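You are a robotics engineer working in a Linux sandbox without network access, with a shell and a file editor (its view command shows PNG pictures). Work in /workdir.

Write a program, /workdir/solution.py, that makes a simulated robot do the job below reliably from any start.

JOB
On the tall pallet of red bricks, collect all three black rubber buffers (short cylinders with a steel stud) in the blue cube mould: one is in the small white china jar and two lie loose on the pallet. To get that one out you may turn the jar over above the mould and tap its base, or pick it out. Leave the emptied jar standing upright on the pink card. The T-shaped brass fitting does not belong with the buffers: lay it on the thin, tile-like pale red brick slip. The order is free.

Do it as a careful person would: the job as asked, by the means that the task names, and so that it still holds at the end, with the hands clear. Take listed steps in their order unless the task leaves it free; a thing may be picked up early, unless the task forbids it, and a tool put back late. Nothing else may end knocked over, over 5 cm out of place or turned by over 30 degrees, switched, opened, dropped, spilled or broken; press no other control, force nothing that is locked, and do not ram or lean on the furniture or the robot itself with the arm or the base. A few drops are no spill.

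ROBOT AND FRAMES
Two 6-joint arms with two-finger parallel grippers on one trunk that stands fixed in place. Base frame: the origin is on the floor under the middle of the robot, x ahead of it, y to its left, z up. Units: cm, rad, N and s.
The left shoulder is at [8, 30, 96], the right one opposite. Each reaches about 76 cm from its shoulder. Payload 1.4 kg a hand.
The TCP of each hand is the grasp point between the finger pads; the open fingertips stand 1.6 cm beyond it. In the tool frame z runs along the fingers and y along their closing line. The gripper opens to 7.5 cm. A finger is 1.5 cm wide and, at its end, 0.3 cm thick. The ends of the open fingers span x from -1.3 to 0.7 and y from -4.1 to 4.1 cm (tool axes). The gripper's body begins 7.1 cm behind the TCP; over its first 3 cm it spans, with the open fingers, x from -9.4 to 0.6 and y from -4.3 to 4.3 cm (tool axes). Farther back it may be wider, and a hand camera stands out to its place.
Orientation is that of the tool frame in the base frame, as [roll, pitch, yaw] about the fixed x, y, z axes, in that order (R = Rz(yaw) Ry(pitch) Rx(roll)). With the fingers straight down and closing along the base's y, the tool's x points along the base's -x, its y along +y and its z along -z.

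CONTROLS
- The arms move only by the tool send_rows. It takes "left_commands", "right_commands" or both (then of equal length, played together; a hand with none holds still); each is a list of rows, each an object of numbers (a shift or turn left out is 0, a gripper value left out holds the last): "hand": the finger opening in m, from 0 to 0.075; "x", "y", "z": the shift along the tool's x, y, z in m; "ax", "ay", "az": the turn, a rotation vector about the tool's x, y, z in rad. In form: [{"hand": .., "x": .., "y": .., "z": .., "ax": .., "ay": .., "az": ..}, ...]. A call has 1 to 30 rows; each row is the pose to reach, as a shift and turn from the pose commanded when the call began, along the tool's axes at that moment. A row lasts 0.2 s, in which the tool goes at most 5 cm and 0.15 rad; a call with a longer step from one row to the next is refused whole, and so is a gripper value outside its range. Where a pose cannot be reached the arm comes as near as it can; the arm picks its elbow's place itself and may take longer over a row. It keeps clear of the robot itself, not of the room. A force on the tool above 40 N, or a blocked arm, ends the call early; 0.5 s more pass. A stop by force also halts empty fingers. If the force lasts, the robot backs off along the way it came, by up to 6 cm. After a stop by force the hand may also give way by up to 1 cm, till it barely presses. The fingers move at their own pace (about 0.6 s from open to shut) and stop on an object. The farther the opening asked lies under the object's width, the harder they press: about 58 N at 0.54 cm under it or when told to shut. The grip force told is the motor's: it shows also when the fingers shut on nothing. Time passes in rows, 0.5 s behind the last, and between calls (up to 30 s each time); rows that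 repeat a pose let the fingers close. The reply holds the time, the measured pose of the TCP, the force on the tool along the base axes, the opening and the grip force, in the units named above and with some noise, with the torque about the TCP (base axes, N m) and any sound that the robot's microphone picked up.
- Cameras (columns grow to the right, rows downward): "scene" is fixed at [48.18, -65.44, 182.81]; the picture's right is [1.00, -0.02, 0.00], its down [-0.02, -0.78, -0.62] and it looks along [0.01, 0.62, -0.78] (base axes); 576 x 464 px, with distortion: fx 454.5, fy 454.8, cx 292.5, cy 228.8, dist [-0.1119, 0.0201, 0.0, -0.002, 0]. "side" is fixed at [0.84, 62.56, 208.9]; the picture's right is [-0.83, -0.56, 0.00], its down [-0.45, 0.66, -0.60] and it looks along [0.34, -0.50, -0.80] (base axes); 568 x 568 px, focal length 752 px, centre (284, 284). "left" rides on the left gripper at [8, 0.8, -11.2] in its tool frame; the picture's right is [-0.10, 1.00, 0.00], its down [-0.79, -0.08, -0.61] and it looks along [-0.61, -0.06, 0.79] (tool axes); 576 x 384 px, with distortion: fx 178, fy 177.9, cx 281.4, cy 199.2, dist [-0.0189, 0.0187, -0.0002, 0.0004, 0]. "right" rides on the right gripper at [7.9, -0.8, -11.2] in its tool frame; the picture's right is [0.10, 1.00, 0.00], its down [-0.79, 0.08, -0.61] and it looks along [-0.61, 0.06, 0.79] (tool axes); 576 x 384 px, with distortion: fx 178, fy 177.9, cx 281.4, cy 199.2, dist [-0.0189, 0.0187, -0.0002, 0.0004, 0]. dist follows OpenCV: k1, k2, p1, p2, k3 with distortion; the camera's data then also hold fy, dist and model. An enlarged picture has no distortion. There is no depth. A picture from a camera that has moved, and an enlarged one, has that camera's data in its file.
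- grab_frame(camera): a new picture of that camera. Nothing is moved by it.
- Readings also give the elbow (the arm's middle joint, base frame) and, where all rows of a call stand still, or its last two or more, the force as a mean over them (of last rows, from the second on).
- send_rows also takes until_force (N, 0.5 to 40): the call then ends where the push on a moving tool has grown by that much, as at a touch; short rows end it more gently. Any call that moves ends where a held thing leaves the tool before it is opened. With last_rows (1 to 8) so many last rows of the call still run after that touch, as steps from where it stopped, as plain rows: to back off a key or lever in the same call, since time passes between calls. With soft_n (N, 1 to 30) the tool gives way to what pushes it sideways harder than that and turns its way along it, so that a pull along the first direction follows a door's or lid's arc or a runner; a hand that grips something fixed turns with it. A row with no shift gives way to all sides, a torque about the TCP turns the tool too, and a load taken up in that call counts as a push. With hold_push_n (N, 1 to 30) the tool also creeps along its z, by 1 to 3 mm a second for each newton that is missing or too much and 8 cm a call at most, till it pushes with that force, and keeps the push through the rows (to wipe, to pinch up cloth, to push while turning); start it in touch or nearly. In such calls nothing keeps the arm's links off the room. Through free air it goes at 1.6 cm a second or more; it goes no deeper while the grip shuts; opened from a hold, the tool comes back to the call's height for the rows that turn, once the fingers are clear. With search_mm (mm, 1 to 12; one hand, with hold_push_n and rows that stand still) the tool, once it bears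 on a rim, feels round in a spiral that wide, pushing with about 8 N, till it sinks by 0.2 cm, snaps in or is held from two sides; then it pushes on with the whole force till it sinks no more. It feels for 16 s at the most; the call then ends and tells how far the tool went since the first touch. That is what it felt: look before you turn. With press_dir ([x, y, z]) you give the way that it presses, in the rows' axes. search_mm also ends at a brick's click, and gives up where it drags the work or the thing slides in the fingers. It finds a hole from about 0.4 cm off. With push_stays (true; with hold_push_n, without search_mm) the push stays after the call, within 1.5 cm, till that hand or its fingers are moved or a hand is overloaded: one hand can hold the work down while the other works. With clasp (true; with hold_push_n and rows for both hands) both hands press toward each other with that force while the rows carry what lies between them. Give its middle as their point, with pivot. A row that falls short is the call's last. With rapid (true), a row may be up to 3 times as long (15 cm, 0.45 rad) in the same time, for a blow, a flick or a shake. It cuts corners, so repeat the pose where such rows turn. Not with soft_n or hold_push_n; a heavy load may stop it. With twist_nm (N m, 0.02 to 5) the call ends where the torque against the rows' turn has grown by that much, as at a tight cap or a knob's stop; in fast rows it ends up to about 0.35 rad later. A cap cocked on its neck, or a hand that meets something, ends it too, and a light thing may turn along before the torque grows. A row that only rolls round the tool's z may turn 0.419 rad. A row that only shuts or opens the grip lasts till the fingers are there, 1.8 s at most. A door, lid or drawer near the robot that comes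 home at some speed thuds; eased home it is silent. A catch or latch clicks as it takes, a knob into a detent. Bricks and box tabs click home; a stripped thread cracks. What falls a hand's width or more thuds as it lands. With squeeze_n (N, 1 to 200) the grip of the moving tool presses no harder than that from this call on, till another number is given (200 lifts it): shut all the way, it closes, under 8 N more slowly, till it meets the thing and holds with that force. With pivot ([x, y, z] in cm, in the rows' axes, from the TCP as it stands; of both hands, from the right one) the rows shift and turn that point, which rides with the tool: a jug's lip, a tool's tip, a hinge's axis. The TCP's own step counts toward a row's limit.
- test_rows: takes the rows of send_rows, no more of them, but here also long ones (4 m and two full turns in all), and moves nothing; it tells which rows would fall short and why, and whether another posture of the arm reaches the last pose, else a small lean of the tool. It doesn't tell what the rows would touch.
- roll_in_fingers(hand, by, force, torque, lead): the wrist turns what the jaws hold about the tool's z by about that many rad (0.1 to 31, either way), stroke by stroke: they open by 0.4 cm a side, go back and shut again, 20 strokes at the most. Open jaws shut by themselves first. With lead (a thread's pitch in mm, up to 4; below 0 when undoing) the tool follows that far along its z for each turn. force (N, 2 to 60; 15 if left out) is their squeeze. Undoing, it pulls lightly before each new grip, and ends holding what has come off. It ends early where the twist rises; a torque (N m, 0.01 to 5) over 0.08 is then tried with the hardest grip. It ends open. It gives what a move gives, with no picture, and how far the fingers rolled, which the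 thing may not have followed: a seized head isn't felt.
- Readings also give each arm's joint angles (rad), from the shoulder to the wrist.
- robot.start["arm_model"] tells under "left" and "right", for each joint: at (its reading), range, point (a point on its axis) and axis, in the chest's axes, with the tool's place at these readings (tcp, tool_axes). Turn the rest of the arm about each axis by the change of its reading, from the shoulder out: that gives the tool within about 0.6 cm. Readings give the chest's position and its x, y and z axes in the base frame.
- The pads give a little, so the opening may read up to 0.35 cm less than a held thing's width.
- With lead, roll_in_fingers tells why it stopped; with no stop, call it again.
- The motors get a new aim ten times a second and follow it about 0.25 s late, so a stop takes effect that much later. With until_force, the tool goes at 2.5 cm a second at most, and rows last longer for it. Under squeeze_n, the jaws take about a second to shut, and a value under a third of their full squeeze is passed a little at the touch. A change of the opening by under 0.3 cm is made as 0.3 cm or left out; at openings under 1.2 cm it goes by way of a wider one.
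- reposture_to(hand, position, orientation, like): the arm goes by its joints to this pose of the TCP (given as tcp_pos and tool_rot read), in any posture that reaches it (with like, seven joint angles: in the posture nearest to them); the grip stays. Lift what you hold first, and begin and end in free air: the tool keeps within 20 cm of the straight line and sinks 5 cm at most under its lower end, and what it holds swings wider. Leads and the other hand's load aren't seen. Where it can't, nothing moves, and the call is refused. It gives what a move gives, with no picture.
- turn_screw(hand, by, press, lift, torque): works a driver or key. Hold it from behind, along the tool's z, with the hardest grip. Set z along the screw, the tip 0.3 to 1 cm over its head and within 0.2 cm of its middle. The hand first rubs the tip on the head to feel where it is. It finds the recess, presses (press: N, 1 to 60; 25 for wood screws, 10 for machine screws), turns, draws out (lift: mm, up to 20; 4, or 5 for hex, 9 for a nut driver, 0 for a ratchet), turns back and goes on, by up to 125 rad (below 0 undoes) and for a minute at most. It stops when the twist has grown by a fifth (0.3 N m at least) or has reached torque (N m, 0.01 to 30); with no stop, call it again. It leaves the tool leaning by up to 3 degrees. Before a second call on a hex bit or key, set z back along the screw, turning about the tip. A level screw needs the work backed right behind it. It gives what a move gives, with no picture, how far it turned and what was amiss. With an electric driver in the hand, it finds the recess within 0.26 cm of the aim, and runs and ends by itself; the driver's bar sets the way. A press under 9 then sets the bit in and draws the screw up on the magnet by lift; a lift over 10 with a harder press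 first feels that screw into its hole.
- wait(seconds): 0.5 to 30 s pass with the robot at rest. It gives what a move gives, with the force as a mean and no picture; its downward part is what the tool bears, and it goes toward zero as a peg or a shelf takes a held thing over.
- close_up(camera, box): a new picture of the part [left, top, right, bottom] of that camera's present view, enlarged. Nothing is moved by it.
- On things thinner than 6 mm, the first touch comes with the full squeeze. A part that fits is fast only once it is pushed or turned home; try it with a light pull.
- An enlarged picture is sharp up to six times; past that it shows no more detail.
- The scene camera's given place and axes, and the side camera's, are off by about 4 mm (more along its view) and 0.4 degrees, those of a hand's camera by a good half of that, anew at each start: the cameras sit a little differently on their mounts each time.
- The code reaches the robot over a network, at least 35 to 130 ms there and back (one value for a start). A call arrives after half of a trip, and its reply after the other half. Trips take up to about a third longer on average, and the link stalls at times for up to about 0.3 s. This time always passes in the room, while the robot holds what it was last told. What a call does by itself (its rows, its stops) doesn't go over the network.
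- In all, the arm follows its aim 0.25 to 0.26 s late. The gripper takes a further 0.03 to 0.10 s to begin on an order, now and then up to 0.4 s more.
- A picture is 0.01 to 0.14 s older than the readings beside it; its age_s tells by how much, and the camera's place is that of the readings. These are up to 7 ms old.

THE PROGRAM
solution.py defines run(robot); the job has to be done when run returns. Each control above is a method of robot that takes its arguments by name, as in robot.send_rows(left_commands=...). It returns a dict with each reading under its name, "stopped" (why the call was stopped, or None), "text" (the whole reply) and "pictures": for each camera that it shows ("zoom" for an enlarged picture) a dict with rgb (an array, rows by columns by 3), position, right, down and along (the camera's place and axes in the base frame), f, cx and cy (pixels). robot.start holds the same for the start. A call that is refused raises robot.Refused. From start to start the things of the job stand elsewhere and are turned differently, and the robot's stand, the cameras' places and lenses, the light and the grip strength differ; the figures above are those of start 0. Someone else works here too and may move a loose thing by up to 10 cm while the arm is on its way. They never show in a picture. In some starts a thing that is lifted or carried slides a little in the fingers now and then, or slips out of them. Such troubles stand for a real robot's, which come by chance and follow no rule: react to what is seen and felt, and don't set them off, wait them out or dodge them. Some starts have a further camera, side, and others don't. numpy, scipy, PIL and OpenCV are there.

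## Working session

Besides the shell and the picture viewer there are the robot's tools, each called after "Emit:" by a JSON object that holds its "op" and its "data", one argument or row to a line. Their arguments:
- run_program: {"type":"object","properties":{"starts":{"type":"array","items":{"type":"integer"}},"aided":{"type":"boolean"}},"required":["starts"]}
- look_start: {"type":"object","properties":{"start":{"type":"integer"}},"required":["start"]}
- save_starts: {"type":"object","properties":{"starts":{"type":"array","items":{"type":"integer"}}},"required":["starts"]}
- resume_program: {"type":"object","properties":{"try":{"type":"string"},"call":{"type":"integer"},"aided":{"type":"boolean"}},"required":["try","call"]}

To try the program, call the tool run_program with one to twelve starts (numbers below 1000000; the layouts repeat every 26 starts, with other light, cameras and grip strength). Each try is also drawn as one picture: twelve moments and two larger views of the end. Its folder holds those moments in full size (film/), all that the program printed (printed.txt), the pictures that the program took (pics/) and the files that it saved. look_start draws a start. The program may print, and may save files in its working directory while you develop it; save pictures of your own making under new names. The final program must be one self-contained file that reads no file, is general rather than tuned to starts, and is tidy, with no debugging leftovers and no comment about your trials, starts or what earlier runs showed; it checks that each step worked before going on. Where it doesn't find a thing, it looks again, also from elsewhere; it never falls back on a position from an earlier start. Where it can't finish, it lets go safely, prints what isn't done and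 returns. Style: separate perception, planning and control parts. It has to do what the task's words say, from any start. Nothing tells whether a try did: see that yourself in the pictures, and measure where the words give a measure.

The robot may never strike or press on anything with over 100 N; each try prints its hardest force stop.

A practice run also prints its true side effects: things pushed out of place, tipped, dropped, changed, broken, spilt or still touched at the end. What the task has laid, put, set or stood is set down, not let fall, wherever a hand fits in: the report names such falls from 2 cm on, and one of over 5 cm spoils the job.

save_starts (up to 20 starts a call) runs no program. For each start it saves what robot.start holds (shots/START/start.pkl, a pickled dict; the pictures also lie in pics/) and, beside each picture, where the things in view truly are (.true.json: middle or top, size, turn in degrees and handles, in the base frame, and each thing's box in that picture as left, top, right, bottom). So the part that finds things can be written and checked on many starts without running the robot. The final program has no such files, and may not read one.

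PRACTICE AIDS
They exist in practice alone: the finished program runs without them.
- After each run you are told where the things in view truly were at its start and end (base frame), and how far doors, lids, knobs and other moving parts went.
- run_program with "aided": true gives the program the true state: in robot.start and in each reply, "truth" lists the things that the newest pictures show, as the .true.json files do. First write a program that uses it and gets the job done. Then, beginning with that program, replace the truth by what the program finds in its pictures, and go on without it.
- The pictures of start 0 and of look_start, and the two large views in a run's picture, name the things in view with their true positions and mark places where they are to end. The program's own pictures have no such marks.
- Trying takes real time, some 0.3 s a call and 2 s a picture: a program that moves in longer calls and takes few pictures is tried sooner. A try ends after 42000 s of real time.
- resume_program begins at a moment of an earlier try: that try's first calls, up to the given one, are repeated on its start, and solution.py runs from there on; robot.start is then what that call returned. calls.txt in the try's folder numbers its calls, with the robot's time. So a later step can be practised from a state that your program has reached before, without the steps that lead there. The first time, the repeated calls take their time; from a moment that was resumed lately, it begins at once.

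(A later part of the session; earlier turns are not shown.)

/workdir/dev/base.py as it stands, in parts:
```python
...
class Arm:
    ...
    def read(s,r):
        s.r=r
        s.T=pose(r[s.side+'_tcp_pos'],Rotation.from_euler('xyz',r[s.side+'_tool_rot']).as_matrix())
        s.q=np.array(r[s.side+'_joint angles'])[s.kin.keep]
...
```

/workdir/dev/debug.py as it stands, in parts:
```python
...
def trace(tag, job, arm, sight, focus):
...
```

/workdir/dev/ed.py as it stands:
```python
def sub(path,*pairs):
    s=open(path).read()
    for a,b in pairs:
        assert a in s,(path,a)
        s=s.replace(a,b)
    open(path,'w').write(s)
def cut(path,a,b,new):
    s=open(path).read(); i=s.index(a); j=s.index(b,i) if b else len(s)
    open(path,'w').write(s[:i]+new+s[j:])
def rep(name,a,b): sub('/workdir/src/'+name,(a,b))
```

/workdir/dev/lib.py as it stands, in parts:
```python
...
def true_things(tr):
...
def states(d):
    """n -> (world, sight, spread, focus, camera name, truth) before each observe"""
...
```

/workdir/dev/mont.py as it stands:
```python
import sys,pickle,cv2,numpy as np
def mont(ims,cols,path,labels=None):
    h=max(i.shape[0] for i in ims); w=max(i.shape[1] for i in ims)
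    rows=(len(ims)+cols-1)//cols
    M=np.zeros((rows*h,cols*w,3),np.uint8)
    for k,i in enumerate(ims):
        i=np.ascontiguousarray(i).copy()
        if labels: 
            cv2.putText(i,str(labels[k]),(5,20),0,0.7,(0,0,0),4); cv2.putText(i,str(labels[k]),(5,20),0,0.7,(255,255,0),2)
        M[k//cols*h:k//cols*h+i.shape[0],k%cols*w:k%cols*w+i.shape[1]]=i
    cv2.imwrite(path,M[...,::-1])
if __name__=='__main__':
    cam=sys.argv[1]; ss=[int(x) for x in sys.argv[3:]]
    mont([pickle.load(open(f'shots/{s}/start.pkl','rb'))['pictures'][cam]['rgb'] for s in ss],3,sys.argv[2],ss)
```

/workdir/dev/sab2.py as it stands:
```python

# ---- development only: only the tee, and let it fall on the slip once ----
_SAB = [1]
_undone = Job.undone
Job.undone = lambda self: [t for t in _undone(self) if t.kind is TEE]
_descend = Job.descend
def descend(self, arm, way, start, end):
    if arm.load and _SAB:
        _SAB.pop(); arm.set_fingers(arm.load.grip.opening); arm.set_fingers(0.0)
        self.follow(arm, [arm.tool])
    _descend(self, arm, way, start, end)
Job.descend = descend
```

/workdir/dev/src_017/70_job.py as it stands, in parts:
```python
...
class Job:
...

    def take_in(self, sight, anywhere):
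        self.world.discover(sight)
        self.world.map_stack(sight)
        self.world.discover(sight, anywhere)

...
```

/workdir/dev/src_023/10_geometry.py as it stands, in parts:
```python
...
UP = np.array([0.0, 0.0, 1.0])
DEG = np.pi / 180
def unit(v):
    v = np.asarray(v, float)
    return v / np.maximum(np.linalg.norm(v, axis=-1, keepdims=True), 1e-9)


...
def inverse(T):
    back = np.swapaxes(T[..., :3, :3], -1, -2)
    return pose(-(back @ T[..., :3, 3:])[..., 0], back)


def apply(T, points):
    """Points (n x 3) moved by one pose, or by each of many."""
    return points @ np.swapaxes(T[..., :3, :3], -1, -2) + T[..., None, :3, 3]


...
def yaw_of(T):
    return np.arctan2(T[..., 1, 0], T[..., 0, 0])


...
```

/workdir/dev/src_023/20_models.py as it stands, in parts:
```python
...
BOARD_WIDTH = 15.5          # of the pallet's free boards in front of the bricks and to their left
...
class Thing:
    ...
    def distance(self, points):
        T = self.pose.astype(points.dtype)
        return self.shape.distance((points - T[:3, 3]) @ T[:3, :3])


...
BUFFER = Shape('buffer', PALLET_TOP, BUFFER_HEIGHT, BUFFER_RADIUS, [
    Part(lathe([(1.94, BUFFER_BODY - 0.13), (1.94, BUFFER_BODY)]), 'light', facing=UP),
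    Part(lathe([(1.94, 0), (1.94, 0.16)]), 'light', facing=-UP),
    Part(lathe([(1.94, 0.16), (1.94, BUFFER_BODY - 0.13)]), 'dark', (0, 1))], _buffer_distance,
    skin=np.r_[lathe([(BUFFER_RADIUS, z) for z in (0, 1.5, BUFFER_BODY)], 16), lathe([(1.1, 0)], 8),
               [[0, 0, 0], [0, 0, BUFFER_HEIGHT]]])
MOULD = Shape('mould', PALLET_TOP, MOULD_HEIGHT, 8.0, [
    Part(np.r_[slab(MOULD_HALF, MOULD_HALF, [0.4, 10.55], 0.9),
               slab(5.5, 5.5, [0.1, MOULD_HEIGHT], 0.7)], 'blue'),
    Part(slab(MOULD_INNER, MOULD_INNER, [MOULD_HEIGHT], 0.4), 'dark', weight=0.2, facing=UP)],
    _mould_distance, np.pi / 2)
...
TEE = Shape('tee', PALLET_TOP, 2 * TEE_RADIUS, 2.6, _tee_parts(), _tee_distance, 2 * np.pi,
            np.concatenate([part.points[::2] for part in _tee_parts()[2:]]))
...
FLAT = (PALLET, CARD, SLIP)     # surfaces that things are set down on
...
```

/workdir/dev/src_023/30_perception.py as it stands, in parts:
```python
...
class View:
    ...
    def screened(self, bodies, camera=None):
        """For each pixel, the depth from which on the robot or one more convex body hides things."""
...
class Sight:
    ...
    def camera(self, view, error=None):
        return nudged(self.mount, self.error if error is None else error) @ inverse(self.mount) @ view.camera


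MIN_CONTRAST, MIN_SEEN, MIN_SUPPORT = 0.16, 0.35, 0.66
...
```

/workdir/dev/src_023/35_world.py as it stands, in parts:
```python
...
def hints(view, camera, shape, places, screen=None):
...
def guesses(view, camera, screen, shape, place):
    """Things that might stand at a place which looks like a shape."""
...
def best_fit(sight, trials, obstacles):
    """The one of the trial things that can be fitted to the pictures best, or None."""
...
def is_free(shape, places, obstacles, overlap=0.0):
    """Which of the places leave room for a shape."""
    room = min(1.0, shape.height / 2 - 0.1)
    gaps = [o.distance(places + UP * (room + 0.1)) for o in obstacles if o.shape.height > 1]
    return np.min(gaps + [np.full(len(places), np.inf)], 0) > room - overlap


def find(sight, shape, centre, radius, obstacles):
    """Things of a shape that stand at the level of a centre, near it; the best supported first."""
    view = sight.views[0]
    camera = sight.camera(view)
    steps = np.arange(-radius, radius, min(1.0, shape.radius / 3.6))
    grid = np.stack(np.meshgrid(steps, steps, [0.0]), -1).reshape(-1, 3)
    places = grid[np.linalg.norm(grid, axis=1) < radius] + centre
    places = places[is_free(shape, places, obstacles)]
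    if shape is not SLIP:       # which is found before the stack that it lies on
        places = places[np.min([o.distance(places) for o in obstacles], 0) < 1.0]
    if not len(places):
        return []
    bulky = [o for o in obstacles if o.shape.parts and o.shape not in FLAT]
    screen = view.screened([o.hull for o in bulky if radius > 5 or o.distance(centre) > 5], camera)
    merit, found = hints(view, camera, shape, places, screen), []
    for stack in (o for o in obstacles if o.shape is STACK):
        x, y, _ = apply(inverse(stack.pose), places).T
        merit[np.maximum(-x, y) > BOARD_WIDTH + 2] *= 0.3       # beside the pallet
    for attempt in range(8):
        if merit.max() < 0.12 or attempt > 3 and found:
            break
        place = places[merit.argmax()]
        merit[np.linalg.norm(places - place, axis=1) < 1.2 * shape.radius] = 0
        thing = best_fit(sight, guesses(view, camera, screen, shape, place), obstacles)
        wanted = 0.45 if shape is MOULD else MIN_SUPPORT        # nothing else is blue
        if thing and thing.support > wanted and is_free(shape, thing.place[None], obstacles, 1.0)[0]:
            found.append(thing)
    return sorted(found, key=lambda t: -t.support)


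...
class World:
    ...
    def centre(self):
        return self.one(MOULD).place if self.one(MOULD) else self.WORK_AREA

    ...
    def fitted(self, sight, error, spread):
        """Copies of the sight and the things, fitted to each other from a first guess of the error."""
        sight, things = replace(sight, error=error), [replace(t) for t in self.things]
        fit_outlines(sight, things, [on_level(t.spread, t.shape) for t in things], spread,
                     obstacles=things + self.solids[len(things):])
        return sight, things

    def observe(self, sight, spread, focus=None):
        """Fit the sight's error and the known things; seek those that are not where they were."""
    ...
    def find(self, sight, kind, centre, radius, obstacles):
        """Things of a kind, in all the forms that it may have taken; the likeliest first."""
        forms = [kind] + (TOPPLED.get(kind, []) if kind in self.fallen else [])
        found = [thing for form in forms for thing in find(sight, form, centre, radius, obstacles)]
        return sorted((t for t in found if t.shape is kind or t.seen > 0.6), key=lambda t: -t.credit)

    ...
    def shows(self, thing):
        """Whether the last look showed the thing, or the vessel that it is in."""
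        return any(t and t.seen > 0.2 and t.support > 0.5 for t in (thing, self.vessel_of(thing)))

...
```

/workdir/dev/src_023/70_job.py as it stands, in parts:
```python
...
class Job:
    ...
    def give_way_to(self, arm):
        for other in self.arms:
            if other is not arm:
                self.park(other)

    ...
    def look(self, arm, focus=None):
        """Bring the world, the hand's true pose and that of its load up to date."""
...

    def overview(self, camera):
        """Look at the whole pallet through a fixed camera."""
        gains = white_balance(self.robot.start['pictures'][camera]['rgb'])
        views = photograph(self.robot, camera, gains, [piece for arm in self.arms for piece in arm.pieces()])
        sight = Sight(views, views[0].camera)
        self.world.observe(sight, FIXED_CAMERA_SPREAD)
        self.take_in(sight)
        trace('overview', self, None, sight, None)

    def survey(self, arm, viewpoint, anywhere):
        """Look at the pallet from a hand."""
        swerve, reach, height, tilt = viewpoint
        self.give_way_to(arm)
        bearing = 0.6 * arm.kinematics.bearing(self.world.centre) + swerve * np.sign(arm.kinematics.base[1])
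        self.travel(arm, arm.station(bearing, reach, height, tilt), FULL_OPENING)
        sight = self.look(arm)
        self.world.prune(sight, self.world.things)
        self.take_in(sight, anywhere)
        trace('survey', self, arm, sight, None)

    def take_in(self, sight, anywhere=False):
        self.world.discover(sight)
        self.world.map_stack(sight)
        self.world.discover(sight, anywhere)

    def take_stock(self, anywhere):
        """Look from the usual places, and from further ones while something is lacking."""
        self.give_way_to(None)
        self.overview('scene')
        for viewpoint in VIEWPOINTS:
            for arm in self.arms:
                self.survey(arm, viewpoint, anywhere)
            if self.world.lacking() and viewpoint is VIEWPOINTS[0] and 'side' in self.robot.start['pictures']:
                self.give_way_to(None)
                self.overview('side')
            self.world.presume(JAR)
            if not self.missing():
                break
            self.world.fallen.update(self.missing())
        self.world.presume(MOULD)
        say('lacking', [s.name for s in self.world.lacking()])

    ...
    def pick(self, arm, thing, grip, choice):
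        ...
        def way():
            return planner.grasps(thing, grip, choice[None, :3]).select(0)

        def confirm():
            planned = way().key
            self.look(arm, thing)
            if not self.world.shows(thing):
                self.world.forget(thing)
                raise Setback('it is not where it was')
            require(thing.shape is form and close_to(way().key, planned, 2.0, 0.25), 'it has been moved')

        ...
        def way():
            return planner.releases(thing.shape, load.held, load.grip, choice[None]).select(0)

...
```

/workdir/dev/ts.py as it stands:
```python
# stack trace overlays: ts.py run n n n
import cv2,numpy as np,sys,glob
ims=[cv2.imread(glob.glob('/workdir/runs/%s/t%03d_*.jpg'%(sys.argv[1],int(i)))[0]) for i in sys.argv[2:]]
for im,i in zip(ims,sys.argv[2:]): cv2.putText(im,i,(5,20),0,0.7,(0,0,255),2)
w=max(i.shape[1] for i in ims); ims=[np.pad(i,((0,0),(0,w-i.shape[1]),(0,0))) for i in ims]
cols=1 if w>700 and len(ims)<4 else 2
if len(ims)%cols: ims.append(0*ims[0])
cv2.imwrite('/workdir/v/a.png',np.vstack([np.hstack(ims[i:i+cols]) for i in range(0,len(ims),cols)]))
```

```bash
cd /workdir && cat > dev/q6.py <<'E'
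exec(open('/workdir/dev/lib.py').read())
d=sys.argv[1]
S=states(d)
for n in map(int,sys.argv[2:]):
    W,s,sp,f=S[n]()
    W.observe(s,sp,f)
    tr=[t for t in true_things(s.truth) if t.shape is TEE]
    if not tr: print(n,'no truth'); continue
    tr=tr[0]; v=s.views[0]; cam=s.camera(v)
    around=tr.place+np.array([[x,y,0] for x in np.arange(-3,3.1,.5) for y in np.arange(-3,3.1,.5)])
    h=hints(v,cam,TEE,around); p=around[h.argmax()]
    t=best_fit(s,guesses(v,cam,None,TEE,p),W.solids)
    print(n,s.cam,'hint %.2f'%h.max(),p-tr.place,t and (t.place-tr.place,'seen %.2f sup %.2f'%(t.seen,t.support), (yaw_of(t.pose)-yaw_of(tr.pose))/DEG), [(x.place,x.support) for x in find(s,TEE,np.r_[W.centre[:2],107.5],44,W.solids)])
E
python dev/q6.py 023_start141 11 12 14 16 17 19 21 23; sed -n 1,200p src/20_models.py
```

```text
11 scene hint 1.06 [ 0. -1.  0.] (array([ 0.42, -0.7 ,  0.  ]), 'seen 1.00 sup 0.57', np.float64(-4.718823498810145)) []
12 left hint 1.20 [-0.5  0.   0. ] (array([0.5, 0. , 0. ]), 'seen 1.00 sup 0.58', np.float64(32.73655434616199)) []
14 right hint 1.36 [-0.5 -1.   0. ] (array([ 1.53, -0.1 ,  0.  ]), 'seen 1.00 sup 0.54', np.float64(-1.672200128408389)) []
16 side hint 1.13 [ 0.  -0.5  0. ] (array([ 0.3, -0.2,  0. ]), 'seen 1.00 sup 0.69', np.float64(5.552429889805384)) [(array([ 64.89,  -2.42, 107.5 ]), np.float64(0.6929133858267716)), (array([ 64.92,  -2.47, 107.5 ]), np.float64(0.672))]
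17 left hint 1.25 [ 0.  -0.5  0. ] (array([-1.02, -0.58,  0.  ]), 'seen 1.00 sup 0.60', np.float64(-157.30130551419703)) []
19 right hint 1.38 [-0.5 -1.   0. ] (array([-1.55, -1.37,  0.  ]), 'seen 1.00 sup 0.64', np.float64(-235.0346060804481)) []
21 left hint 1.30 [0. 0. 0.] (array([-1.79, -0.22,  0.  ]), 'seen 1.00 sup 0.62', np.float64(-141.5066120223575)) []
23 right hint 1.30 [-0.5 -1.   0. ] (array([-1.43, -1.58,  0.  ]), 'seen 1.00 sup 0.57', np.float64(-114.07181263463532)) []
# =============================================================================
# Models of the things and of the hand
# =============================================================================

PALLET_TOP = 94.5
BOARD_WIDTH = 15.5          # of the pallet's free boards in front of the bricks and to their left
BRICK_HEIGHT = 11.2
BRICK_TOP = PALLET_TOP + BRICK_HEIGHT

BUFFER_RADIUS, BUFFER_BODY, BUFFER_HEIGHT, STUD_RADIUS = 1.95, 2.9, 4.8, 0.39
MOULD_HALF, MOULD_INNER, MOULD_FLOOR, MOULD_HEIGHT = 5.8, 5.0, 0.8, 10.8
JAR_HEIGHT, JAR_FLOOR, JAR_MOUTH, JAR_RIM, JAR_BELLY = 6.5, 0.8, 3.4, 3.9, 4.45
JAR_PLAY = 0.9              # how far off the jar's middle a buffer can stand in it
TEE_RADIUS, TEE_REACH = 1.05, 2.35
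TEE_LENGTH, TEE_WIDTH = 2 * TEE_REACH, TEE_REACH + TEE_RADIUS
CARD_HALF, CARD_HEIGHT = (6.35, 3.8), 0.2
SLIP_HALF, SLIP_HEIGHT = (10.0, 5.6), 1.8
THICK_HALF, THICK_HEIGHT = (11.9, 5.6), 5.7
BEVEL = 0.22                # of a brick's edges


@dataclass
class Part:
    """A convex piece whose outline shows in pictures."""
    points: np.ndarray
    cue: str                # picture cue that is higher inside the outline than outside
    hidden_by: tuple = ()   # other parts that swallow this one's outline
    weight: float = 1.0     # how surely its outline shows
    facing: np.ndarray = None   # a flat face shows only from this side


@dataclass(eq=False)
class Shape:
    """A kind of thing. Its origin is the middle of its foot."""
    name: str
    level: float            # height of the surface that it stands on
    height: float
    radius: float
    parts: list
    distance: callable      # signed distance of points in its own frame
    symmetry: float = 0.0   # turn about z after which it looks the same; 0 if round
    skin: np.ndarray = None     # points of its surface, if it is ever carried
    usual: 'Shape' = None       # if this is a toppled form: the usual one,
    rest: np.ndarray = None     # and the pose of that in this one's frame

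    @property
    def kind(self):
        return self.usual or self


@dataclass(eq=False)
class Thing:
    shape: Shape
    pose: np.ndarray
    seen: float = 0.0       # share of its outline that lay in the last pictures
    support: float = 0.0    # share of that which was found there
    spread: float = 1.0     # how far off its place may be
    sure: bool = False      # whether a hand has seen it again since it was found
    tries: int = 0          # failed attempts to move it

    @property
    def kind(self):
        return self.shape.kind

    @property
    def place(self):
        return self.pose[:3, 3]

    @property
    def middle(self):
        return self.place + self.pose[:3, 2] * self.shape.height / 2

    @property
    def credit(self):
        """How well the last pictures bear it out, allowing for chance matches."""
        return self.support - 0.2 * (1 - self.seen) - 0.03 * (self.shape is not self.kind)

    @property
    def hull(self):
        return apply(self.pose, np.concatenate([part.points for part in self.shape.parts]))

    def distance(self, points):
        T = self.pose.astype(points.dtype)
        return self.shape.distance((points - T[:3, 3]) @ T[:3, :3])


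def _buffer_distance(p):
    return np.minimum(cylinder_distance(p, BUFFER_RADIUS, 0, BUFFER_BODY),
                      cylinder_distance(p, STUD_RADIUS, 0, BUFFER_HEIGHT))


def _mould_distance(p):
    return np.maximum(box_distance(p, MOULD_HALF, MOULD_HALF, 0, MOULD_HEIGHT),
                      -box_distance(p, MOULD_INNER, MOULD_INNER, -99, 99))


def _jar_distance(p):
    outer = np.interp(p[..., 2], [0, 3.2, 5.8], [3.0, JAR_BELLY, JAR_RIM])
    return np.maximum(cylinder_distance(p, outer, 0, JAR_HEIGHT),
                      JAR_MOUTH - np.hypot(p[..., 0], p[..., 1]))


def _tee_distance(p):
    p = p - UP * TEE_RADIUS
    return np.minimum(cylinder_distance(p[..., [1, 2, 0]], TEE_RADIUS, -TEE_REACH, TEE_REACH),
                      cylinder_distance(p[..., [0, 2, 1]], TEE_RADIUS, 0, TEE_REACH))


def _tee_parts():
    """The run lies along x and the branch along y; each ends in a wider socket."""
    def tube(order, radius, start, end):
        return lathe([(radius, start), (radius, end)], 16)[:, order] + UP * TEE_RADIUS
    along_x, along_y = [2, 0, 1], [0, 2, 1]
    tubes = [tube(along_x, 0.87, -1.3, 1.3), tube(along_y, 0.87, 0, 1.3),
             tube(along_x, TEE_RADIUS, 1.3, TEE_REACH), tube(along_x, TEE_RADIUS, -TEE_REACH, -1.3),
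             tube(along_y, TEE_RADIUS, 1.3, TEE_REACH)]
    return [Part(t, 'brass', tuple(j for j in range(5) if j != i)) for i, t in enumerate(tubes)]


def _block(name, level, half, height, parts):
    return Shape(name, level, height, float(np.hypot(*half)), parts,
                 lambda p: box_distance(p, *half, 0, height), np.pi)


def _pale_brick(name, half, height):
    top = np.r_[slab(*half, [height - BEVEL]), slab(*np.subtract(half, BEVEL), [height])]
    body = np.r_[top, top * [1, 1, -1] + UP * height]
    return _block(name, BRICK_TOP, half, height, [Part(top, 'light', facing=UP), Part(body, 'pale', weight=0.4)])


def _toppled(shape, axes, symmetry, *further_parts):
    """A shape as it rests when it is turned about its middle."""
    rest = pose(-axes[:, 2] * shape.height / 2, axes)
    heights = apply(rest, shape.skin)[:, 2]
    rest = shifted(rest, -UP * heights.min())
    parts = [replace(part, points=apply(rest, part.points), facing=None if part.facing is None else axes @ part.facing)
             for part in [*shape.parts, *further_parts]]
    return Shape(shape.name, shape.level, np.ptp(heights), 2.6, parts,
                 lambda p: shape.distance(apply(inverse(rest), p)), symmetry, apply(rest, shape.skin), shape, rest)


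BUFFER = Shape('buffer', PALLET_TOP, BUFFER_HEIGHT, BUFFER_RADIUS, [
    Part(lathe([(1.94, BUFFER_BODY - 0.13), (1.94, BUFFER_BODY)]), 'light', facing=UP),
    Part(lathe([(1.94, 0), (1.94, 0.16)]), 'light', facing=-UP),
    Part(lathe([(1.94, 0.16), (1.94, BUFFER_BODY - 0.13)]), 'dark', (0, 1))], _buffer_distance,
    skin=np.r_[lathe([(BUFFER_RADIUS, z) for z in (0, 1.5, BUFFER_BODY)], 16), lathe([(1.1, 0)], 8),
               [[0, 0, 0], [0, 0, BUFFER_HEIGHT]]])
MOULD = Shape('mould', PALLET_TOP, MOULD_HEIGHT, 8.0, [
    Part(np.r_[slab(MOULD_HALF, MOULD_HALF, [0.4, 10.55], 0.9),
               slab(5.5, 5.5, [0.1, MOULD_HEIGHT], 0.7)], 'blue'),
    Part(slab(MOULD_INNER, MOULD_INNER, [MOULD_HEIGHT], 0.4), 'dark', weight=0.2, facing=UP)],
    _mould_distance, np.pi / 2)
JAR = Shape('jar', PALLET_TOP, JAR_HEIGHT, JAR_BELLY, [
    Part(lathe([(2.88, 0), (3.88, 1.7), (4.32, 2.5), (JAR_BELLY, 3.3), (4.36, 4.1), (4.14, 4.8), (3.8, 5.6)]),
         'light', (1,)),
    Part(lathe([(3.8, 5.85), (3.96, 6.2), (3.75, JAR_HEIGHT)]), 'light', (0,)),
    Part(lathe([(JAR_MOUTH, 6.4)]), 'dark', weight=0.3, facing=UP)], _jar_distance,
    skin=lathe([(2.9, 0), (JAR_BELLY, 3.0), (JAR_RIM, JAR_HEIGHT)], 20))
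TEE = Shape('tee', PALLET_TOP, 2 * TEE_RADIUS, 2.6, _tee_parts(), _tee_distance, 2 * np.pi,
            np.concatenate([part.points[::2] for part in _tee_parts()[2:]]))
CARD = _block('card', PALLET_TOP, CARD_HALF, CARD_HEIGHT, [Part(slab(*CARD_HALF, [CARD_HEIGHT]), 'pink', facing=UP)])
SLIP = _pale_brick('slip', SLIP_HALF, SLIP_HEIGHT)
THICK_BRICK = _pale_brick('thick brick', THICK_HALF, THICK_HEIGHT)
# The stack's origin is its front left corner; it reaches back along x and to the right.
STACK = Shape('stack', PALLET_TOP, BRICK_HEIGHT, 200.0, [],
              lambda p: box_distance(p - [50, -50, 0], 50, 50, 0, BRICK_HEIGHT))
PALLET = Shape('pallet', PALLET_TOP, 0.0, 200.0, [], lambda p: p[..., 2])
FLAT = (PALLET, CARD, SLIP)     # surfaces that things are set down on

STUD = Part(lathe([(STUD_RADIUS, BUFFER_BODY), (STUD_RADIUS, BUFFER_HEIGHT)], 8), 'light', (0, 2), 0.5)
LYING_BUFFER = _toppled(BUFFER, about(1, np.pi / 2), 2 * np.pi, STUD)
TEE_ON_BRANCH = _toppled(TEE, about(0, -np.pi / 2), np.pi)
TEE_ON_END = _toppled(TEE, about(1, np.pi / 2), 2 * np.pi)
TOPPLED = {BUFFER: [LYING_BUFFER], TEE: [TEE_ON_BRANCH, TEE_ON_END]}


def holds(vessel, thing):
    """Whether the thing is inside the mould or the jar."""
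    if thing.kind not in (BUFFER, TEE):
        return False
    x, y, _ = apply(inverse(vessel.pose), thing.middle[None])[0]
    if vessel.shape is MOULD:
        return max(abs(x), abs(y)) < MOULD_INNER
    return vessel.shape is JAR and np.hypot(x, y) < JAR_MOUTH


# A finger in the tool frame, as cross-sections: z, its -x edge, its thickness.
FINGER_EDGE = 0.65
FINGER_SECTIONS = np.array([[1.6, -0.6, 0.3], [0.0, -1.9, 0.6], [-1.4, -3.0, 1.0],
                            [-2.85, -4.2, 1.45], [-4.05, -5.8, 1.8], [-5.0, -7.9, 2.1],
                            [-5.5, -9.4, 2.25], [-7.0, -9.4, 2.25]])
PAD_AHEAD = 0.55            # how far ahead of the TCP the tips of tilted fingers grip
HAND_AXIS = -4.4            # tool x of the wrist's roll axis


def hand_blocks(opening):
    """Convex pieces of the hand (tool frame) that can hide things from its camera."""
    finger = np.array([[x, y, z] for z, edge, thick in FINGER_SECTIONS
                       for x in (FINGER_EDGE + 0.1, edge) for y in (-0.15, thick + 0.15)])
    finger[:, 1] += opening / 2
```

```bash
cd /workdir && cat > dev/q7.py <<'E'
exec(open('/workdir/dev/lib.py').read())
import os,re
for d in sorted(glob.glob('/workdir/runs/021_*'))+sorted(glob.glob('/workdir/runs/023_*')):
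    if not os.path.isdir(d): continue
    name=os.path.basename(d); S=states(name)
    ns=[int(m.group(1))-(m.group(2)=='survey') for m in re.finditer(r'#(\d+) (survey|overview)',open(d+'/trace.txt').read())]
    res=[];tru=[]
    for n in ns[1:12]:
        if n not in S: continue
        W,s,sp,f=S[n]()
        s.error=W.fitted(s,s.error,sp)[0].error
        tr=[t for t in true_things(s.truth) if t.shape is TEE]
        v=s.views[0]; cam=s.camera(v)
        obst=[o for o in W.solids if o.kind is not TEE]
        steps=np.arange(-44,44,.72); grid=np.stack(np.meshgrid(steps,steps,[0.]),-1).reshape(-1,3); grid=grid[np.linalg.norm(grid,axis=1)<44]
        best=0;bt=0
        for level in (94.5,105.7,107.5):
            places=grid+np.r_[W.centre[:2],level]; places=places[is_free(TEE,places,obst)]
            places=places[np.min([o.distance(places) for o in obst],0)<1]
            if not len(places): continue
            h=hints(v,cam,TEE,places,v.screened([o.hull for o in obst if o.shape.parts and o.shape not in FLAT],cam))
            if W.stack:
                x,y,_=apply(inverse(W.stack.pose),places).T; h[np.maximum(-x,y)>BOARD_WIDTH+2]*=.3
            if tr:
                near=np.linalg.norm(np.cross(unit(places+UP-cam[:3,3]),tr[0].middle-cam[:3,3]),axis=1)<5
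                if near.any(): bt=max(bt,h[near].max())
                h[near]=0
            best=max(best,h.max())
        res.append('%s%.2f'%(s.cam[:2],best)); tru.append('%.2f'%bt)
    print(name,'false',*res,'| true',*tru)
E
time python dev/q7.py
```

```text
021_start100 false sc0.07 le0.21 ri0.40 sc0.08 le0.22 ri0.13 | true 1.34 1.34 0.00 1.35 1.26 1.33
021_start135 false sc0.03 le0.20 ri0.38 sc0.03 le0.16 ri0.17 | true 1.19 1.25 0.00 1.09 1.44 1.39
021_start136 false sc0.04 le0.14 ri0.27 sc0.04 le0.11 ri0.15 | true 1.22 1.35 0.00 1.10 1.45 1.40
021_start138 false sc0.05 le0.12 ri0.17 sc0.04 le0.08 ri0.11 | true 1.21 1.30 0.07 1.21 1.37 1.08
021_start139 false sc0.03 le0.08 ri0.91 sc0.03 le0.08 ri0.29 | true 1.25 1.32 0.05 1.12 1.44 1.30
021_start140 false sc0.06 le0.21 ri0.31 sc0.07 le0.20 ri0.13 | true 1.20 1.35 0.01 1.14 1.37 1.43
021_start141 false sc0.11 le0.12 ri0.46 sc0.10 le0.16 ri0.78 | true 1.18 1.21 1.32 1.06 1.15 1.08
021_start142 false sc0.12 le0.23 ri0.21 sc0.09 le0.22 ri0.10 | true 1.28 1.46 0.00 1.18 1.36 1.37
021_start143 false sc0.08 le0.21 ri0.19 sc0.07 le0.21 ri0.15 sc0.08 le0.23 ri0.17 | true 1.28 1.42 0.30 1.26 1.45 0.00 1.22 1.44 1.35
021_start144 false sc0.06 le0.08 ri0.17 sc0.05 le0.09 ri0.19 | true 1.22 1.36 0.57 1.07 1.25 1.28
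021_start145 false sc0.08 le0.19 ri0.36 sc0.09 le0.18 ri0.08 | true 1.25 1.37 0.00 1.10 1.24 1.19
021_start146 false sc0.10 le0.11 ri0.06 sc0.13 le0.14 ri0.04 si0.03 le0.13 ri0.08 | true 1.30 0.93 0.02 1.14 0.00 0.24 1.14 1.24 1.45
023_start135 false sc0.03 le0.21 ri0.31 sc0.04 le0.17 ri0.11 sc0.04 le0.19 ri0.12 | true 1.20 1.28 0.01 1.16 1.48 1.34 1.15 1.48 1.38
023_start136 false sc0.04 le0.12 ri0.35 sc0.03 le0.11 ri0.14 sc0.03 le0.10 ri0.14 | true 1.22 1.34 0.00 1.16 1.46 1.32 1.13 1.43 1.37
023_start141 false sc0.11 le0.14 ri0.56 sc0.10 le0.17 ri0.14 si0.05 le0.16 ri0.09 le0.20 ri0.07 | true 1.18 1.24 1.36 1.04 1.18 1.26 1.09 1.22 1.38 1.30 1.23
023_start146 false sc0.10 le0.12 ri0.06 sc0.12 le0.12 ri0.06 sc0.20 le0.12 ri0.06 sc0.11 le0.13 | true 1.30 1.05 0.01 1.28 1.37 0.02 1.28 1.33 0.04 1.28 1.34
real	0m34.716s
user	0m32.224s
sys	0m0.757s
```

```bash
cd /workdir && grep -v "^   " runs/023_start146/trace.txt | cut -c1-200 | sed -n 9,24p; python dev/ts.py 023_start146 7 8 9
```

```text
lacking []
choose tee [54.03 -0.21 94.5 ] right 0 cost 1.2 [ 1.92 49.4   0.  ]
#7 look r tcp [ 53.7  -0.1 105. ] err [ 0.2 -0.3 -0.9 -0.6  3.9  2.6] *tee:1.0/0.99 buf:1.0/0.68 buf:0.1/1.00 sli:0.3/0.78 [53.99 -0.25 94.5 ]
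refined 1.0 0.8 [ 1.64 49.39  0.  ]
#8 look r tcp [53.7 -0.2 98.7] err [ 0.4 -0.4 -1.1 -1.3  3.5  2.8] *tee:0.4/0.96 buf:0.7/0.95 buf:1.0/0.96 [53.67 -0.27 94.5 ]
#9 look r tcp [53.2 -0.3 96.6] err [ 0.3 -0.4 -0.8 -2.2  2.5  2.7] buf:1.0/0.93 [53.67 -0.27 94.5 ]
SETBACK pick it is not where it was
SETBACK transfer the tee is not in its place
#10 overview None None mou:1.0/0.94 jar:0.8/0.94 buf:0.3/0.88 thi:1.0/0.83 car:1.0/1.00 buf:1.0/0.97 buf:1.0/0.93 sli:1.0/0.92 tee:1.0/0.98 
#11 look l tcp [ 38.2  13.5 116. ] err [-1.   1.  -0.6 -0.1  3.9  2.5] mou:1.0/0.93 jar:0.7/0.77 thi:0.5/0.78 car:0.8/0.98 buf:1.0/0.87 buf:1.0/0.91 sli:0.3/0.73 tee:1.0/0.87 
#12 survey l tcp [ 38.2  13.5 116. ] err [-1.   1.  -0.6 -0.1  3.9  2.5] mou:1.0/0.93 jar:0.7/0.77 thi:0.5/0.78 car:0.8/0.98 buf:1.0/0.87 buf:1.0/0.91 sli:0.3/0.73 tee:1.0/0.87 
#13 look r tcp [ 40.8 -21.5 116.1] err [ 0.1 -0.3 -0.4 -0.4  2.3  2.5] mou:1.0/0.88 jar:0.8/0.83 buf:0.4/0.89 thi:1.0/0.73 buf:0.7/0.84 buf:0.5/0.90 sli:0.9/0.84 
#14 survey r tcp [ 40.8 -21.5 116.1] err [ 0.1 -0.3 -0.4 -0.4  2.3  2.5] mou:1.0/0.88 jar:0.8/0.83 buf:0.4/0.89 thi:1.0/0.73 buf:0.7/0.84 buf:0.5/0.90 sli:0.9/0.84 
lacking []
choose tee [53.86 -0.12 94.5 ] right 2 cost 3.4 [-17.19  50.05   0.02]
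#15 look r tcp [ 53.5   0.1 104.4] err [ 0.2 -0.2 -0.9 -1.4  3.6  3. ] buf:1.0/0.67 buf:0.2/0.91 sli:0.2/0.89 *tee:1.0/0.97 [54.   -0.25 94.5 ]
```

View /workdir/v/a.png

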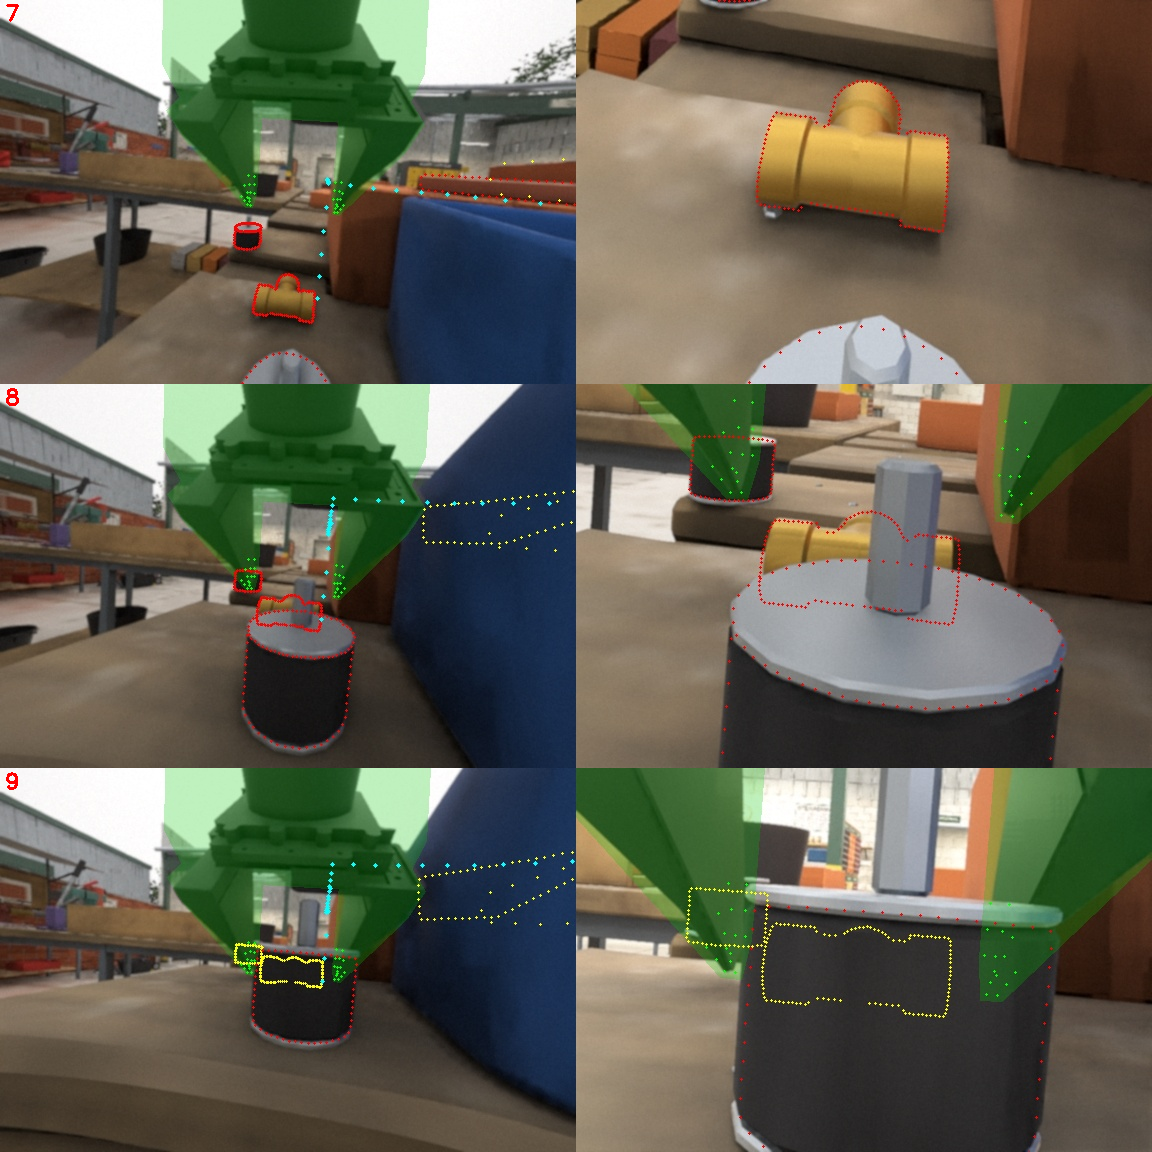

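```bash
cd /workdir && cat > /tmp/e.py <<'E'
exec(open('/workdir/dev/ed.py').read())
rep('70_job.py',"""        def confirm():
            planned = way().key
            self.look(arm, thing)
            if not self.world.shows(thing):
""","""        def confirm():
            planned = way().key
            self.look(arm, thing)
            hidden = arm.way and thing.seen < MIN_SEEN      # low down, a small thing may stand in the line of sight
            if not (self.world.shows(thing) or hidden):
""")
rep('35_world.py',"""        place = places[merit.argmax()]
        merit[""","""        place = places[merit.argmax()]
        unmistakable = shape is MOULD or shape.kind is TEE and merit.max() > 1.0    # by its colour
        merit[""")
rep('35_world.py',"""        wanted = 0.45 if shape is MOULD else MIN_SUPPORT        # nothing else is blue
""","""        wanted = 0.45 if unmistakable else MIN_SUPPORT
""")
E
python /tmp/e.py
cat > dev/q8.py <<'E'
exec(open('/workdir/dev/lib.py').read())
import os,re
for d in sorted(glob.glob('/workdir/runs/021_*'))+sorted(glob.glob('/workdir/runs/023_*')):
    if not os.path.isdir(d): continue
    name=os.path.basename(d); S=states(name)
    ns=[int(m.group(1)) for m in re.finditer(r'#(\d+) (overview)',open(d+'/trace.txt').read())]
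    for n in ns[2:4]:
        W,s,sp,f=S[n]()
        s.error=W.fitted(s,s.error,sp)[0].error
        W.fallen={BUFFER,TEE}
        out=[(t.shape.name,t.shape is not t.kind,t.place,round(t.support,2)) for lv in (107.5,105.7) for k in (BUFFER,TEE) for t in W.find(s,k,np.r_[W.centre[:2],lv],44,[o for o in W.solids if o.kind is not k])[:1]]
        print(name,n,s.cam,out,[t.place for t in true_things(s.truth) if t.shape is TEE])
E
time python dev/q8.py | cut -c1-220
```

```text
021_start100 37 scene [('tee', False, array([ 68.24,   4.43, 107.5 ]), np.float64(0.78))] [array([ 68.11,   4.51, 107.5 ])]
021_start135 38 scene [('tee', False, array([ 65.92,   6.14, 107.5 ]), np.float64(0.73))] [array([ 65.16,   6.5 , 107.5 ])]
021_start136 37 scene [('tee', True, array([ 70.08,   2.04, 107.5 ]), np.float64(0.71))] [array([ 69.56,   1.39, 107.5 ])]
021_start138 37 scene [('tee', False, array([ 67.77,  -1.65, 107.5 ]), np.float64(0.8))] [array([ 66.98,  -1.56, 107.5 ])]
021_start139 37 scene [('tee', False, array([ 67.16,  -3.48, 107.5 ]), np.float64(0.65))] [array([ 66.86,  -2.89, 107.5 ])]
021_start140 37 scene [('tee', False, array([ 67.85,   2.05, 107.5 ]), np.float64(0.64))] [array([ 68.57,   2.05, 107.5 ])]
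021_start141 37 scene [('tee', False, array([ 67.96,  -2.78, 107.5 ]), np.float64(0.59))] [array([ 67.28,  -2.22, 107.5 ])]
021_start142 40 scene [('tee', False, array([ 68.56,  -0.74, 107.5 ]), np.float64(0.63))] [array([ 69.02,  -0.4 , 107.5 ])]
021_start143 34 scene [] [array([58.55, 18.32, 94.5 ])]
021_start143 45 scene [('tee', False, array([ 68.64,   1.08, 107.5 ]), np.float64(0.62))] [array([ 69.83,   0.45, 107.5 ])]
021_start144 38 scene [('tee', False, array([ 64.24,  -6.33, 107.5 ]), np.float64(0.65))] [array([ 65.61,  -6.18, 107.5 ])]
021_start145 38 scene [('tee', False, array([ 67.1 ,  -4.11, 107.5 ]), np.float64(0.72))] [array([ 67.71,  -4.31, 107.5 ])]
021_start146 36 scene [('tee', False, array([ 62.59, -25.13, 107.5 ]), np.float64(0.58))] [array([ 62.55, -25.63, 107.5 ])]
021_start146 41 side [('tee', False, array([ 62.65, -25.34, 107.5 ]), np.float64(0.68))] [array([ 62.55, -25.63, 107.5 ])]
023_start135 11 scene [('tee', False, array([ 64.12,   7.26, 107.5 ]), np.float64(0.74))] [array([ 63.56,   7.31, 107.5 ])]
023_start135 23 scene [('tee', False, array([ 67.2 ,   6.23, 107.5 ]), np.float64(0.67))] [array([ 66.56,   6.31, 107.5 ])]
023_start136 11 scene [('tee', True, array([ 68.33,   2.75, 107.5 ]), np.float64(0.67))] [array([ 67.76,   2.24, 107.5 ])]
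023_start136 23 scene [('tee', False, array([ 68.11,   1.51, 107.5 ]), np.float64(0.69))] [array([ 68.05,   1.95, 107.5 ])]
023_start141 11 scene [('tee', True, array([ 65.29,  -3.49, 107.5 ]), np.float64(0.66))] [array([ 64.58,  -2.22, 107.5 ])]
023_start141 16 side [('tee', True, array([ 64.34,  -1.65, 107.5 ]), np.float64(0.75))] [array([ 64.58,  -2.22, 107.5 ])]
023_start146 10 scene [] [array([54.05, -0.77, 94.5 ])]
023_start146 18 scene [] [array([54.05, -0.77, 94.5 ])]
real	1m45.837s
user	1m41.922s
sys	0m0.360s
```

```bash
cd /workdir && cat > /tmp/e.py <<'E'
exec(open('/workdir/dev/ed.py').read())
rep('20_models.py',"""        return self.support - 0.2 * (1 - self.seen) - 0.03 * (self.shape is not self.kind)""",
"""        unusual = 0.0 if self.shape is self.kind else 0.02 + 0.25 * (1 - self.support)
        return self.support - 0.2 * (1 - self.seen) - unusual""")
rep('70_job.py',"""    def overview(self, camera):""","""    def overview(self, camera, anywhere=False):""")
rep('70_job.py',"""        self.take_in(sight)
""","""        self.take_in(sight, anywhere)
""")
rep('70_job.py',"def take_in(self, sight, anywhere=False):","def take_in(self, sight, anywhere):")
rep('70_job.py',"""        self.give_way_to(None)
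        self.overview('scene')
""","""        self.give_way_to(None)
        self.overview('scene', anywhere)
""")
rep('70_job.py',"self.overview('side')","self.overview('side', anywhere)")
E
python /tmp/e.py; ./mk.sh; cat dev/sab2.py >> solution.py; cat dev/sab.py dev/sm.py
```

```text
# ---- development only: let things fall on purpose ----
_SAB = ['buffer']
_undone = Job.undone
Job.undone = lambda self: [t for t in _undone(self) if t.kind is BUFFER and not self.world.vessel_of(t)]
MAX_STEPS = 12
_pick = Job.pick
def pick(self, arm, thing, grip, choice):
    loose = self.world.vessel_of(thing) is None
    _pick(self, arm, thing, grip, choice)
    name = thing.shape.name
    if arm.load and loose and name in _SAB:
        _SAB.remove(name)
        T = arm.tool; mid = (T @ arm.load.held)[:3, 3] + UP * thing.shape.height / 2
        if name == 'jar':
            arm.follow([shifted(T, -UP * 1.5)])
        else:
            axis = about(2, heading_of(T))[:, 0]
            def rolled(a): return pose(mid) @ pose([0, 0, 0], turn(axis * a)) @ pose(-mid) @ T
            arm.follow([rolled(-a * DEG) for a in (20, 40, 62)], BRISK)
            if name == 'buffer': arm.follow([shifted(arm.tool, -UP * 3.5)])
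        arm.set_fingers(grip.opening); arm.follow([shifted(arm.tool, UP * 4)]); arm.follow([shifted(T, UP * 2)], BRISK); arm.set_fingers(0.0)
        self.follow(arm, [arm.tool])
Job.pick = pick
# short summary of runs: sm.py 009
import sys,glob,re
for d in sorted(glob.glob('/workdir/runs/%s_start*'%sys.argv[1])):
    T=open(d+'/trace.txt').read().split('\n') if glob.glob(d+'/trace.txt') else []
    t=[float(x) for x in re.findall(r' t=([\d.]+)','\n'.join(T))]
    print('==',d.split('/')[-1],'t',t[-1:] ,open(d+'/printed.txt').read().strip().replace('\n',' | ')[:600])
    out=[]
    for l in T:
        if l.startswith('choose'): w=l.split(); out.append('%s/%s%s c%s'%(w[1][:3],l.split('] ')[1][0],l.split('] ')[1].split()[1],l.split('cost ')[1].split()[0]))
        elif l.startswith('release cost'): out.append('r'+l.split()[2])
        elif l.startswith(('SETBACK','LOST')): out.append('<<'+l+'>>')
        elif l.startswith('lacking'): out.append('STOCK'+l[8:])
        elif 'NOT ARRIVED' in l: out.append('<<'+l.split('NOT ARRIVED')[1].strip()[:90]+'>>')
    print('  ',' '.join(out))
```

Emit:
{"op": "run_program", "data": {
  "starts": [141,146],
  "aided": true
}}

```text
start 141: the program ran to its end; ended at 187 s after 71 calls; force stops 0; side effects: none; picture: runs/024_start141/film.png
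truly, at the start (base frame, cm): rubber buffer middle [50.3, -12.9, 97.7], turned 95.0 degrees; empty cube mould middle [47.6, -0.1, 99.9], turned 9.0 degrees; rubber buffer middle [45.3, 25.7, 96.9], turned 173.0 degrees; rubber buffer middle [53.4, 25.1, 96.9], turned -130.0 degrees; sugar bowl middle [50.3, -12.9, 97.7], turned 95.0 degrees; index card middle [51.1, -28.7, 94.6], turned -70.0 degrees; brass tee middle [44.6, 15.5, 95.5], turned 113.0 degrees; brick slip middle [69.5, -2.6, 106.6], turned 157.0 degrees; facing brick middle [67.6, 12.8, 100.0], turned -175.0 degrees; facing brick middle [70.9, -26.6, 100.0], turned -175.0 degrees; facing brick middle [70.3, -20.2, 100.1], turned -175.0 degrees; facing brick middle [71.9, -33.2, 100.1], turned -175.0 degrees; facing brick middle [67.9, 6.2, 100.0], turned -175.0 degrees; facing brick middle [72.1, -39.8, 100.1], turned -175.0 degrees; facing brick middle [69.9, -13.5, 100.1], turned -175.0 degrees
truly, at the end (base frame, cm): rubber buffer middle [50.3, -12.9, 97.7], turned 95.0 degrees; empty cube mould middle [47.6, -0.1, 99.9], turned 9.0 degrees; rubber buffer middle [45.3, 25.7, 96.9], turned 173.0 degrees; rubber buffer middle [53.4, 25.1, 96.9], turned -130.0 degrees; sugar bowl middle [50.3, -12.9, 97.7], turned 95.0 degrees; index card middle [51.1, -28.7, 94.6], turned -70.0 degrees; brass tee middle [65.5, -2.2, 108.5], turned 120.0 degrees; brick slip middle [69.5, -2.6, 106.6], turned 157.0 degrees; facing brick middle [70.5, -19.6, 108.5], turned -173.0 degrees; facing brick middle [70.9, -26.6, 100.0], turned -175.0 degrees; facing brick middle [71.9, -33.2, 100.1], turned -175.0 degrees; facing brick middle [70.3, -20.2, 100.1], turned -175.0 degrees; facing brick middle [72.1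, -39.8, 100.1], turned -175.0 degrees
place: it slipped out of the fingers
transfer: the tee is not in its place
Done.

start 146: the program ran to its end; ended at 424 s after 129 calls; force stops 0; side effects: brass tee tipped; picture: runs/024_start146/film.png
truly, at the start (base frame, cm): rubber buffer middle [45.7, -31.4, 97.7], turned 83.0 degrees; empty cube mould middle [46.9, -13.1, 99.9], turned 165.0 degrees; rubber buffer middle [46.2, -1.5, 96.9], turned -161.0 degrees; rubber buffer middle [66.5, 6.2, 96.9], turned 5.0 degrees; sugar bowl middle [45.7, -31.4, 97.7], turned 83.0 degrees; index card middle [43.0, -52.1, 94.6], turned 78.0 degrees; brass tee middle [54.7, -0.8, 95.5], turned -93.0 degrees; brick slip middle [66.6, -25.3, 106.6], turned 145.0 degrees; facing brick middle [63.0, -49.1, 100.0], turned 173.0 degrees; facing brick middle [63.7, -42.6, 100.1], turned 173.0 degrees; facing brick middle [62.6, -55.7, 100.1], turned 173.0 degrees; facing brick middle [64.1, -42.1, 108.5], turned 175.0 degrees; facing brick middle [61.5, -62.2, 100.1], turned 173.0 degrees; facing brick middle [64.8, -36.0, 100.1], turned 173.0 degrees; facing brick middle [61.0, -68.9, 100.1], turned 173.0 degrees; facing brick middle [65.3, -29.5, 100.1], turned 173.0 degrees
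truly, at the end (base frame, cm): rubber buffer middle [45.7, -31.4, 97.7], turned 83.0 degrees; empty cube mould middle [46.9, -13.1, 99.9], turned 165.0 degrees; rubber buffer middle [45.7, -1.5, 96.9], turned -161.0 degrees; rubber buffer middle [66.5, 6.2, 96.9], turned 5.0 degrees; sugar bowl middle [45.7, -31.4, 97.7], turned 83.0 degrees; index card middle [43.0, -52.1, 94.6], turned 78.0 degrees; brass tee middle [65.1, -25.7, 108.5], turned -86.0 degrees; brick slip middle [66.6, -25.3, 106.6], turned 145.0 degrees; facing brick middle [64.1, -42.1, 108.5], turned 175.0 degrees; facing brick middle [64.8, -36.0, 100.1], turned 173.0 degrees; facing brick middle [63.7, -42.6, 100.1], turned 173.0 degrees; facing brick middle [65.3, -29.5, 100.1], turned 173.0 degrees; facing brick middle [63.0, -49.1, 100.0], turned 173.0 degrees; facing brick middle [66.4, -22.9, 100.1], turned 173.0 degrees; facing brick middle [62.6, -55.7, 100.1], turned 173.0 degrees; facing brick middle [66.8, -16.4, 100.0], turned 173.0 degrees
pick: it slipped out of the fingers
transfer: the tee is not in its place
transfer: no hand gets at the tee
transfer: no hand gets at the tee
pick: it slipped out of the fingers
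transfer: the tee is not in its place
transfer: no hand gets at the tee
transfer: no hand gets at the tee
place: it slipped out of the fingers
transfer: the tee is not in its place
pick: it has been moved
transfer: the tee is not in its place
Done.
```

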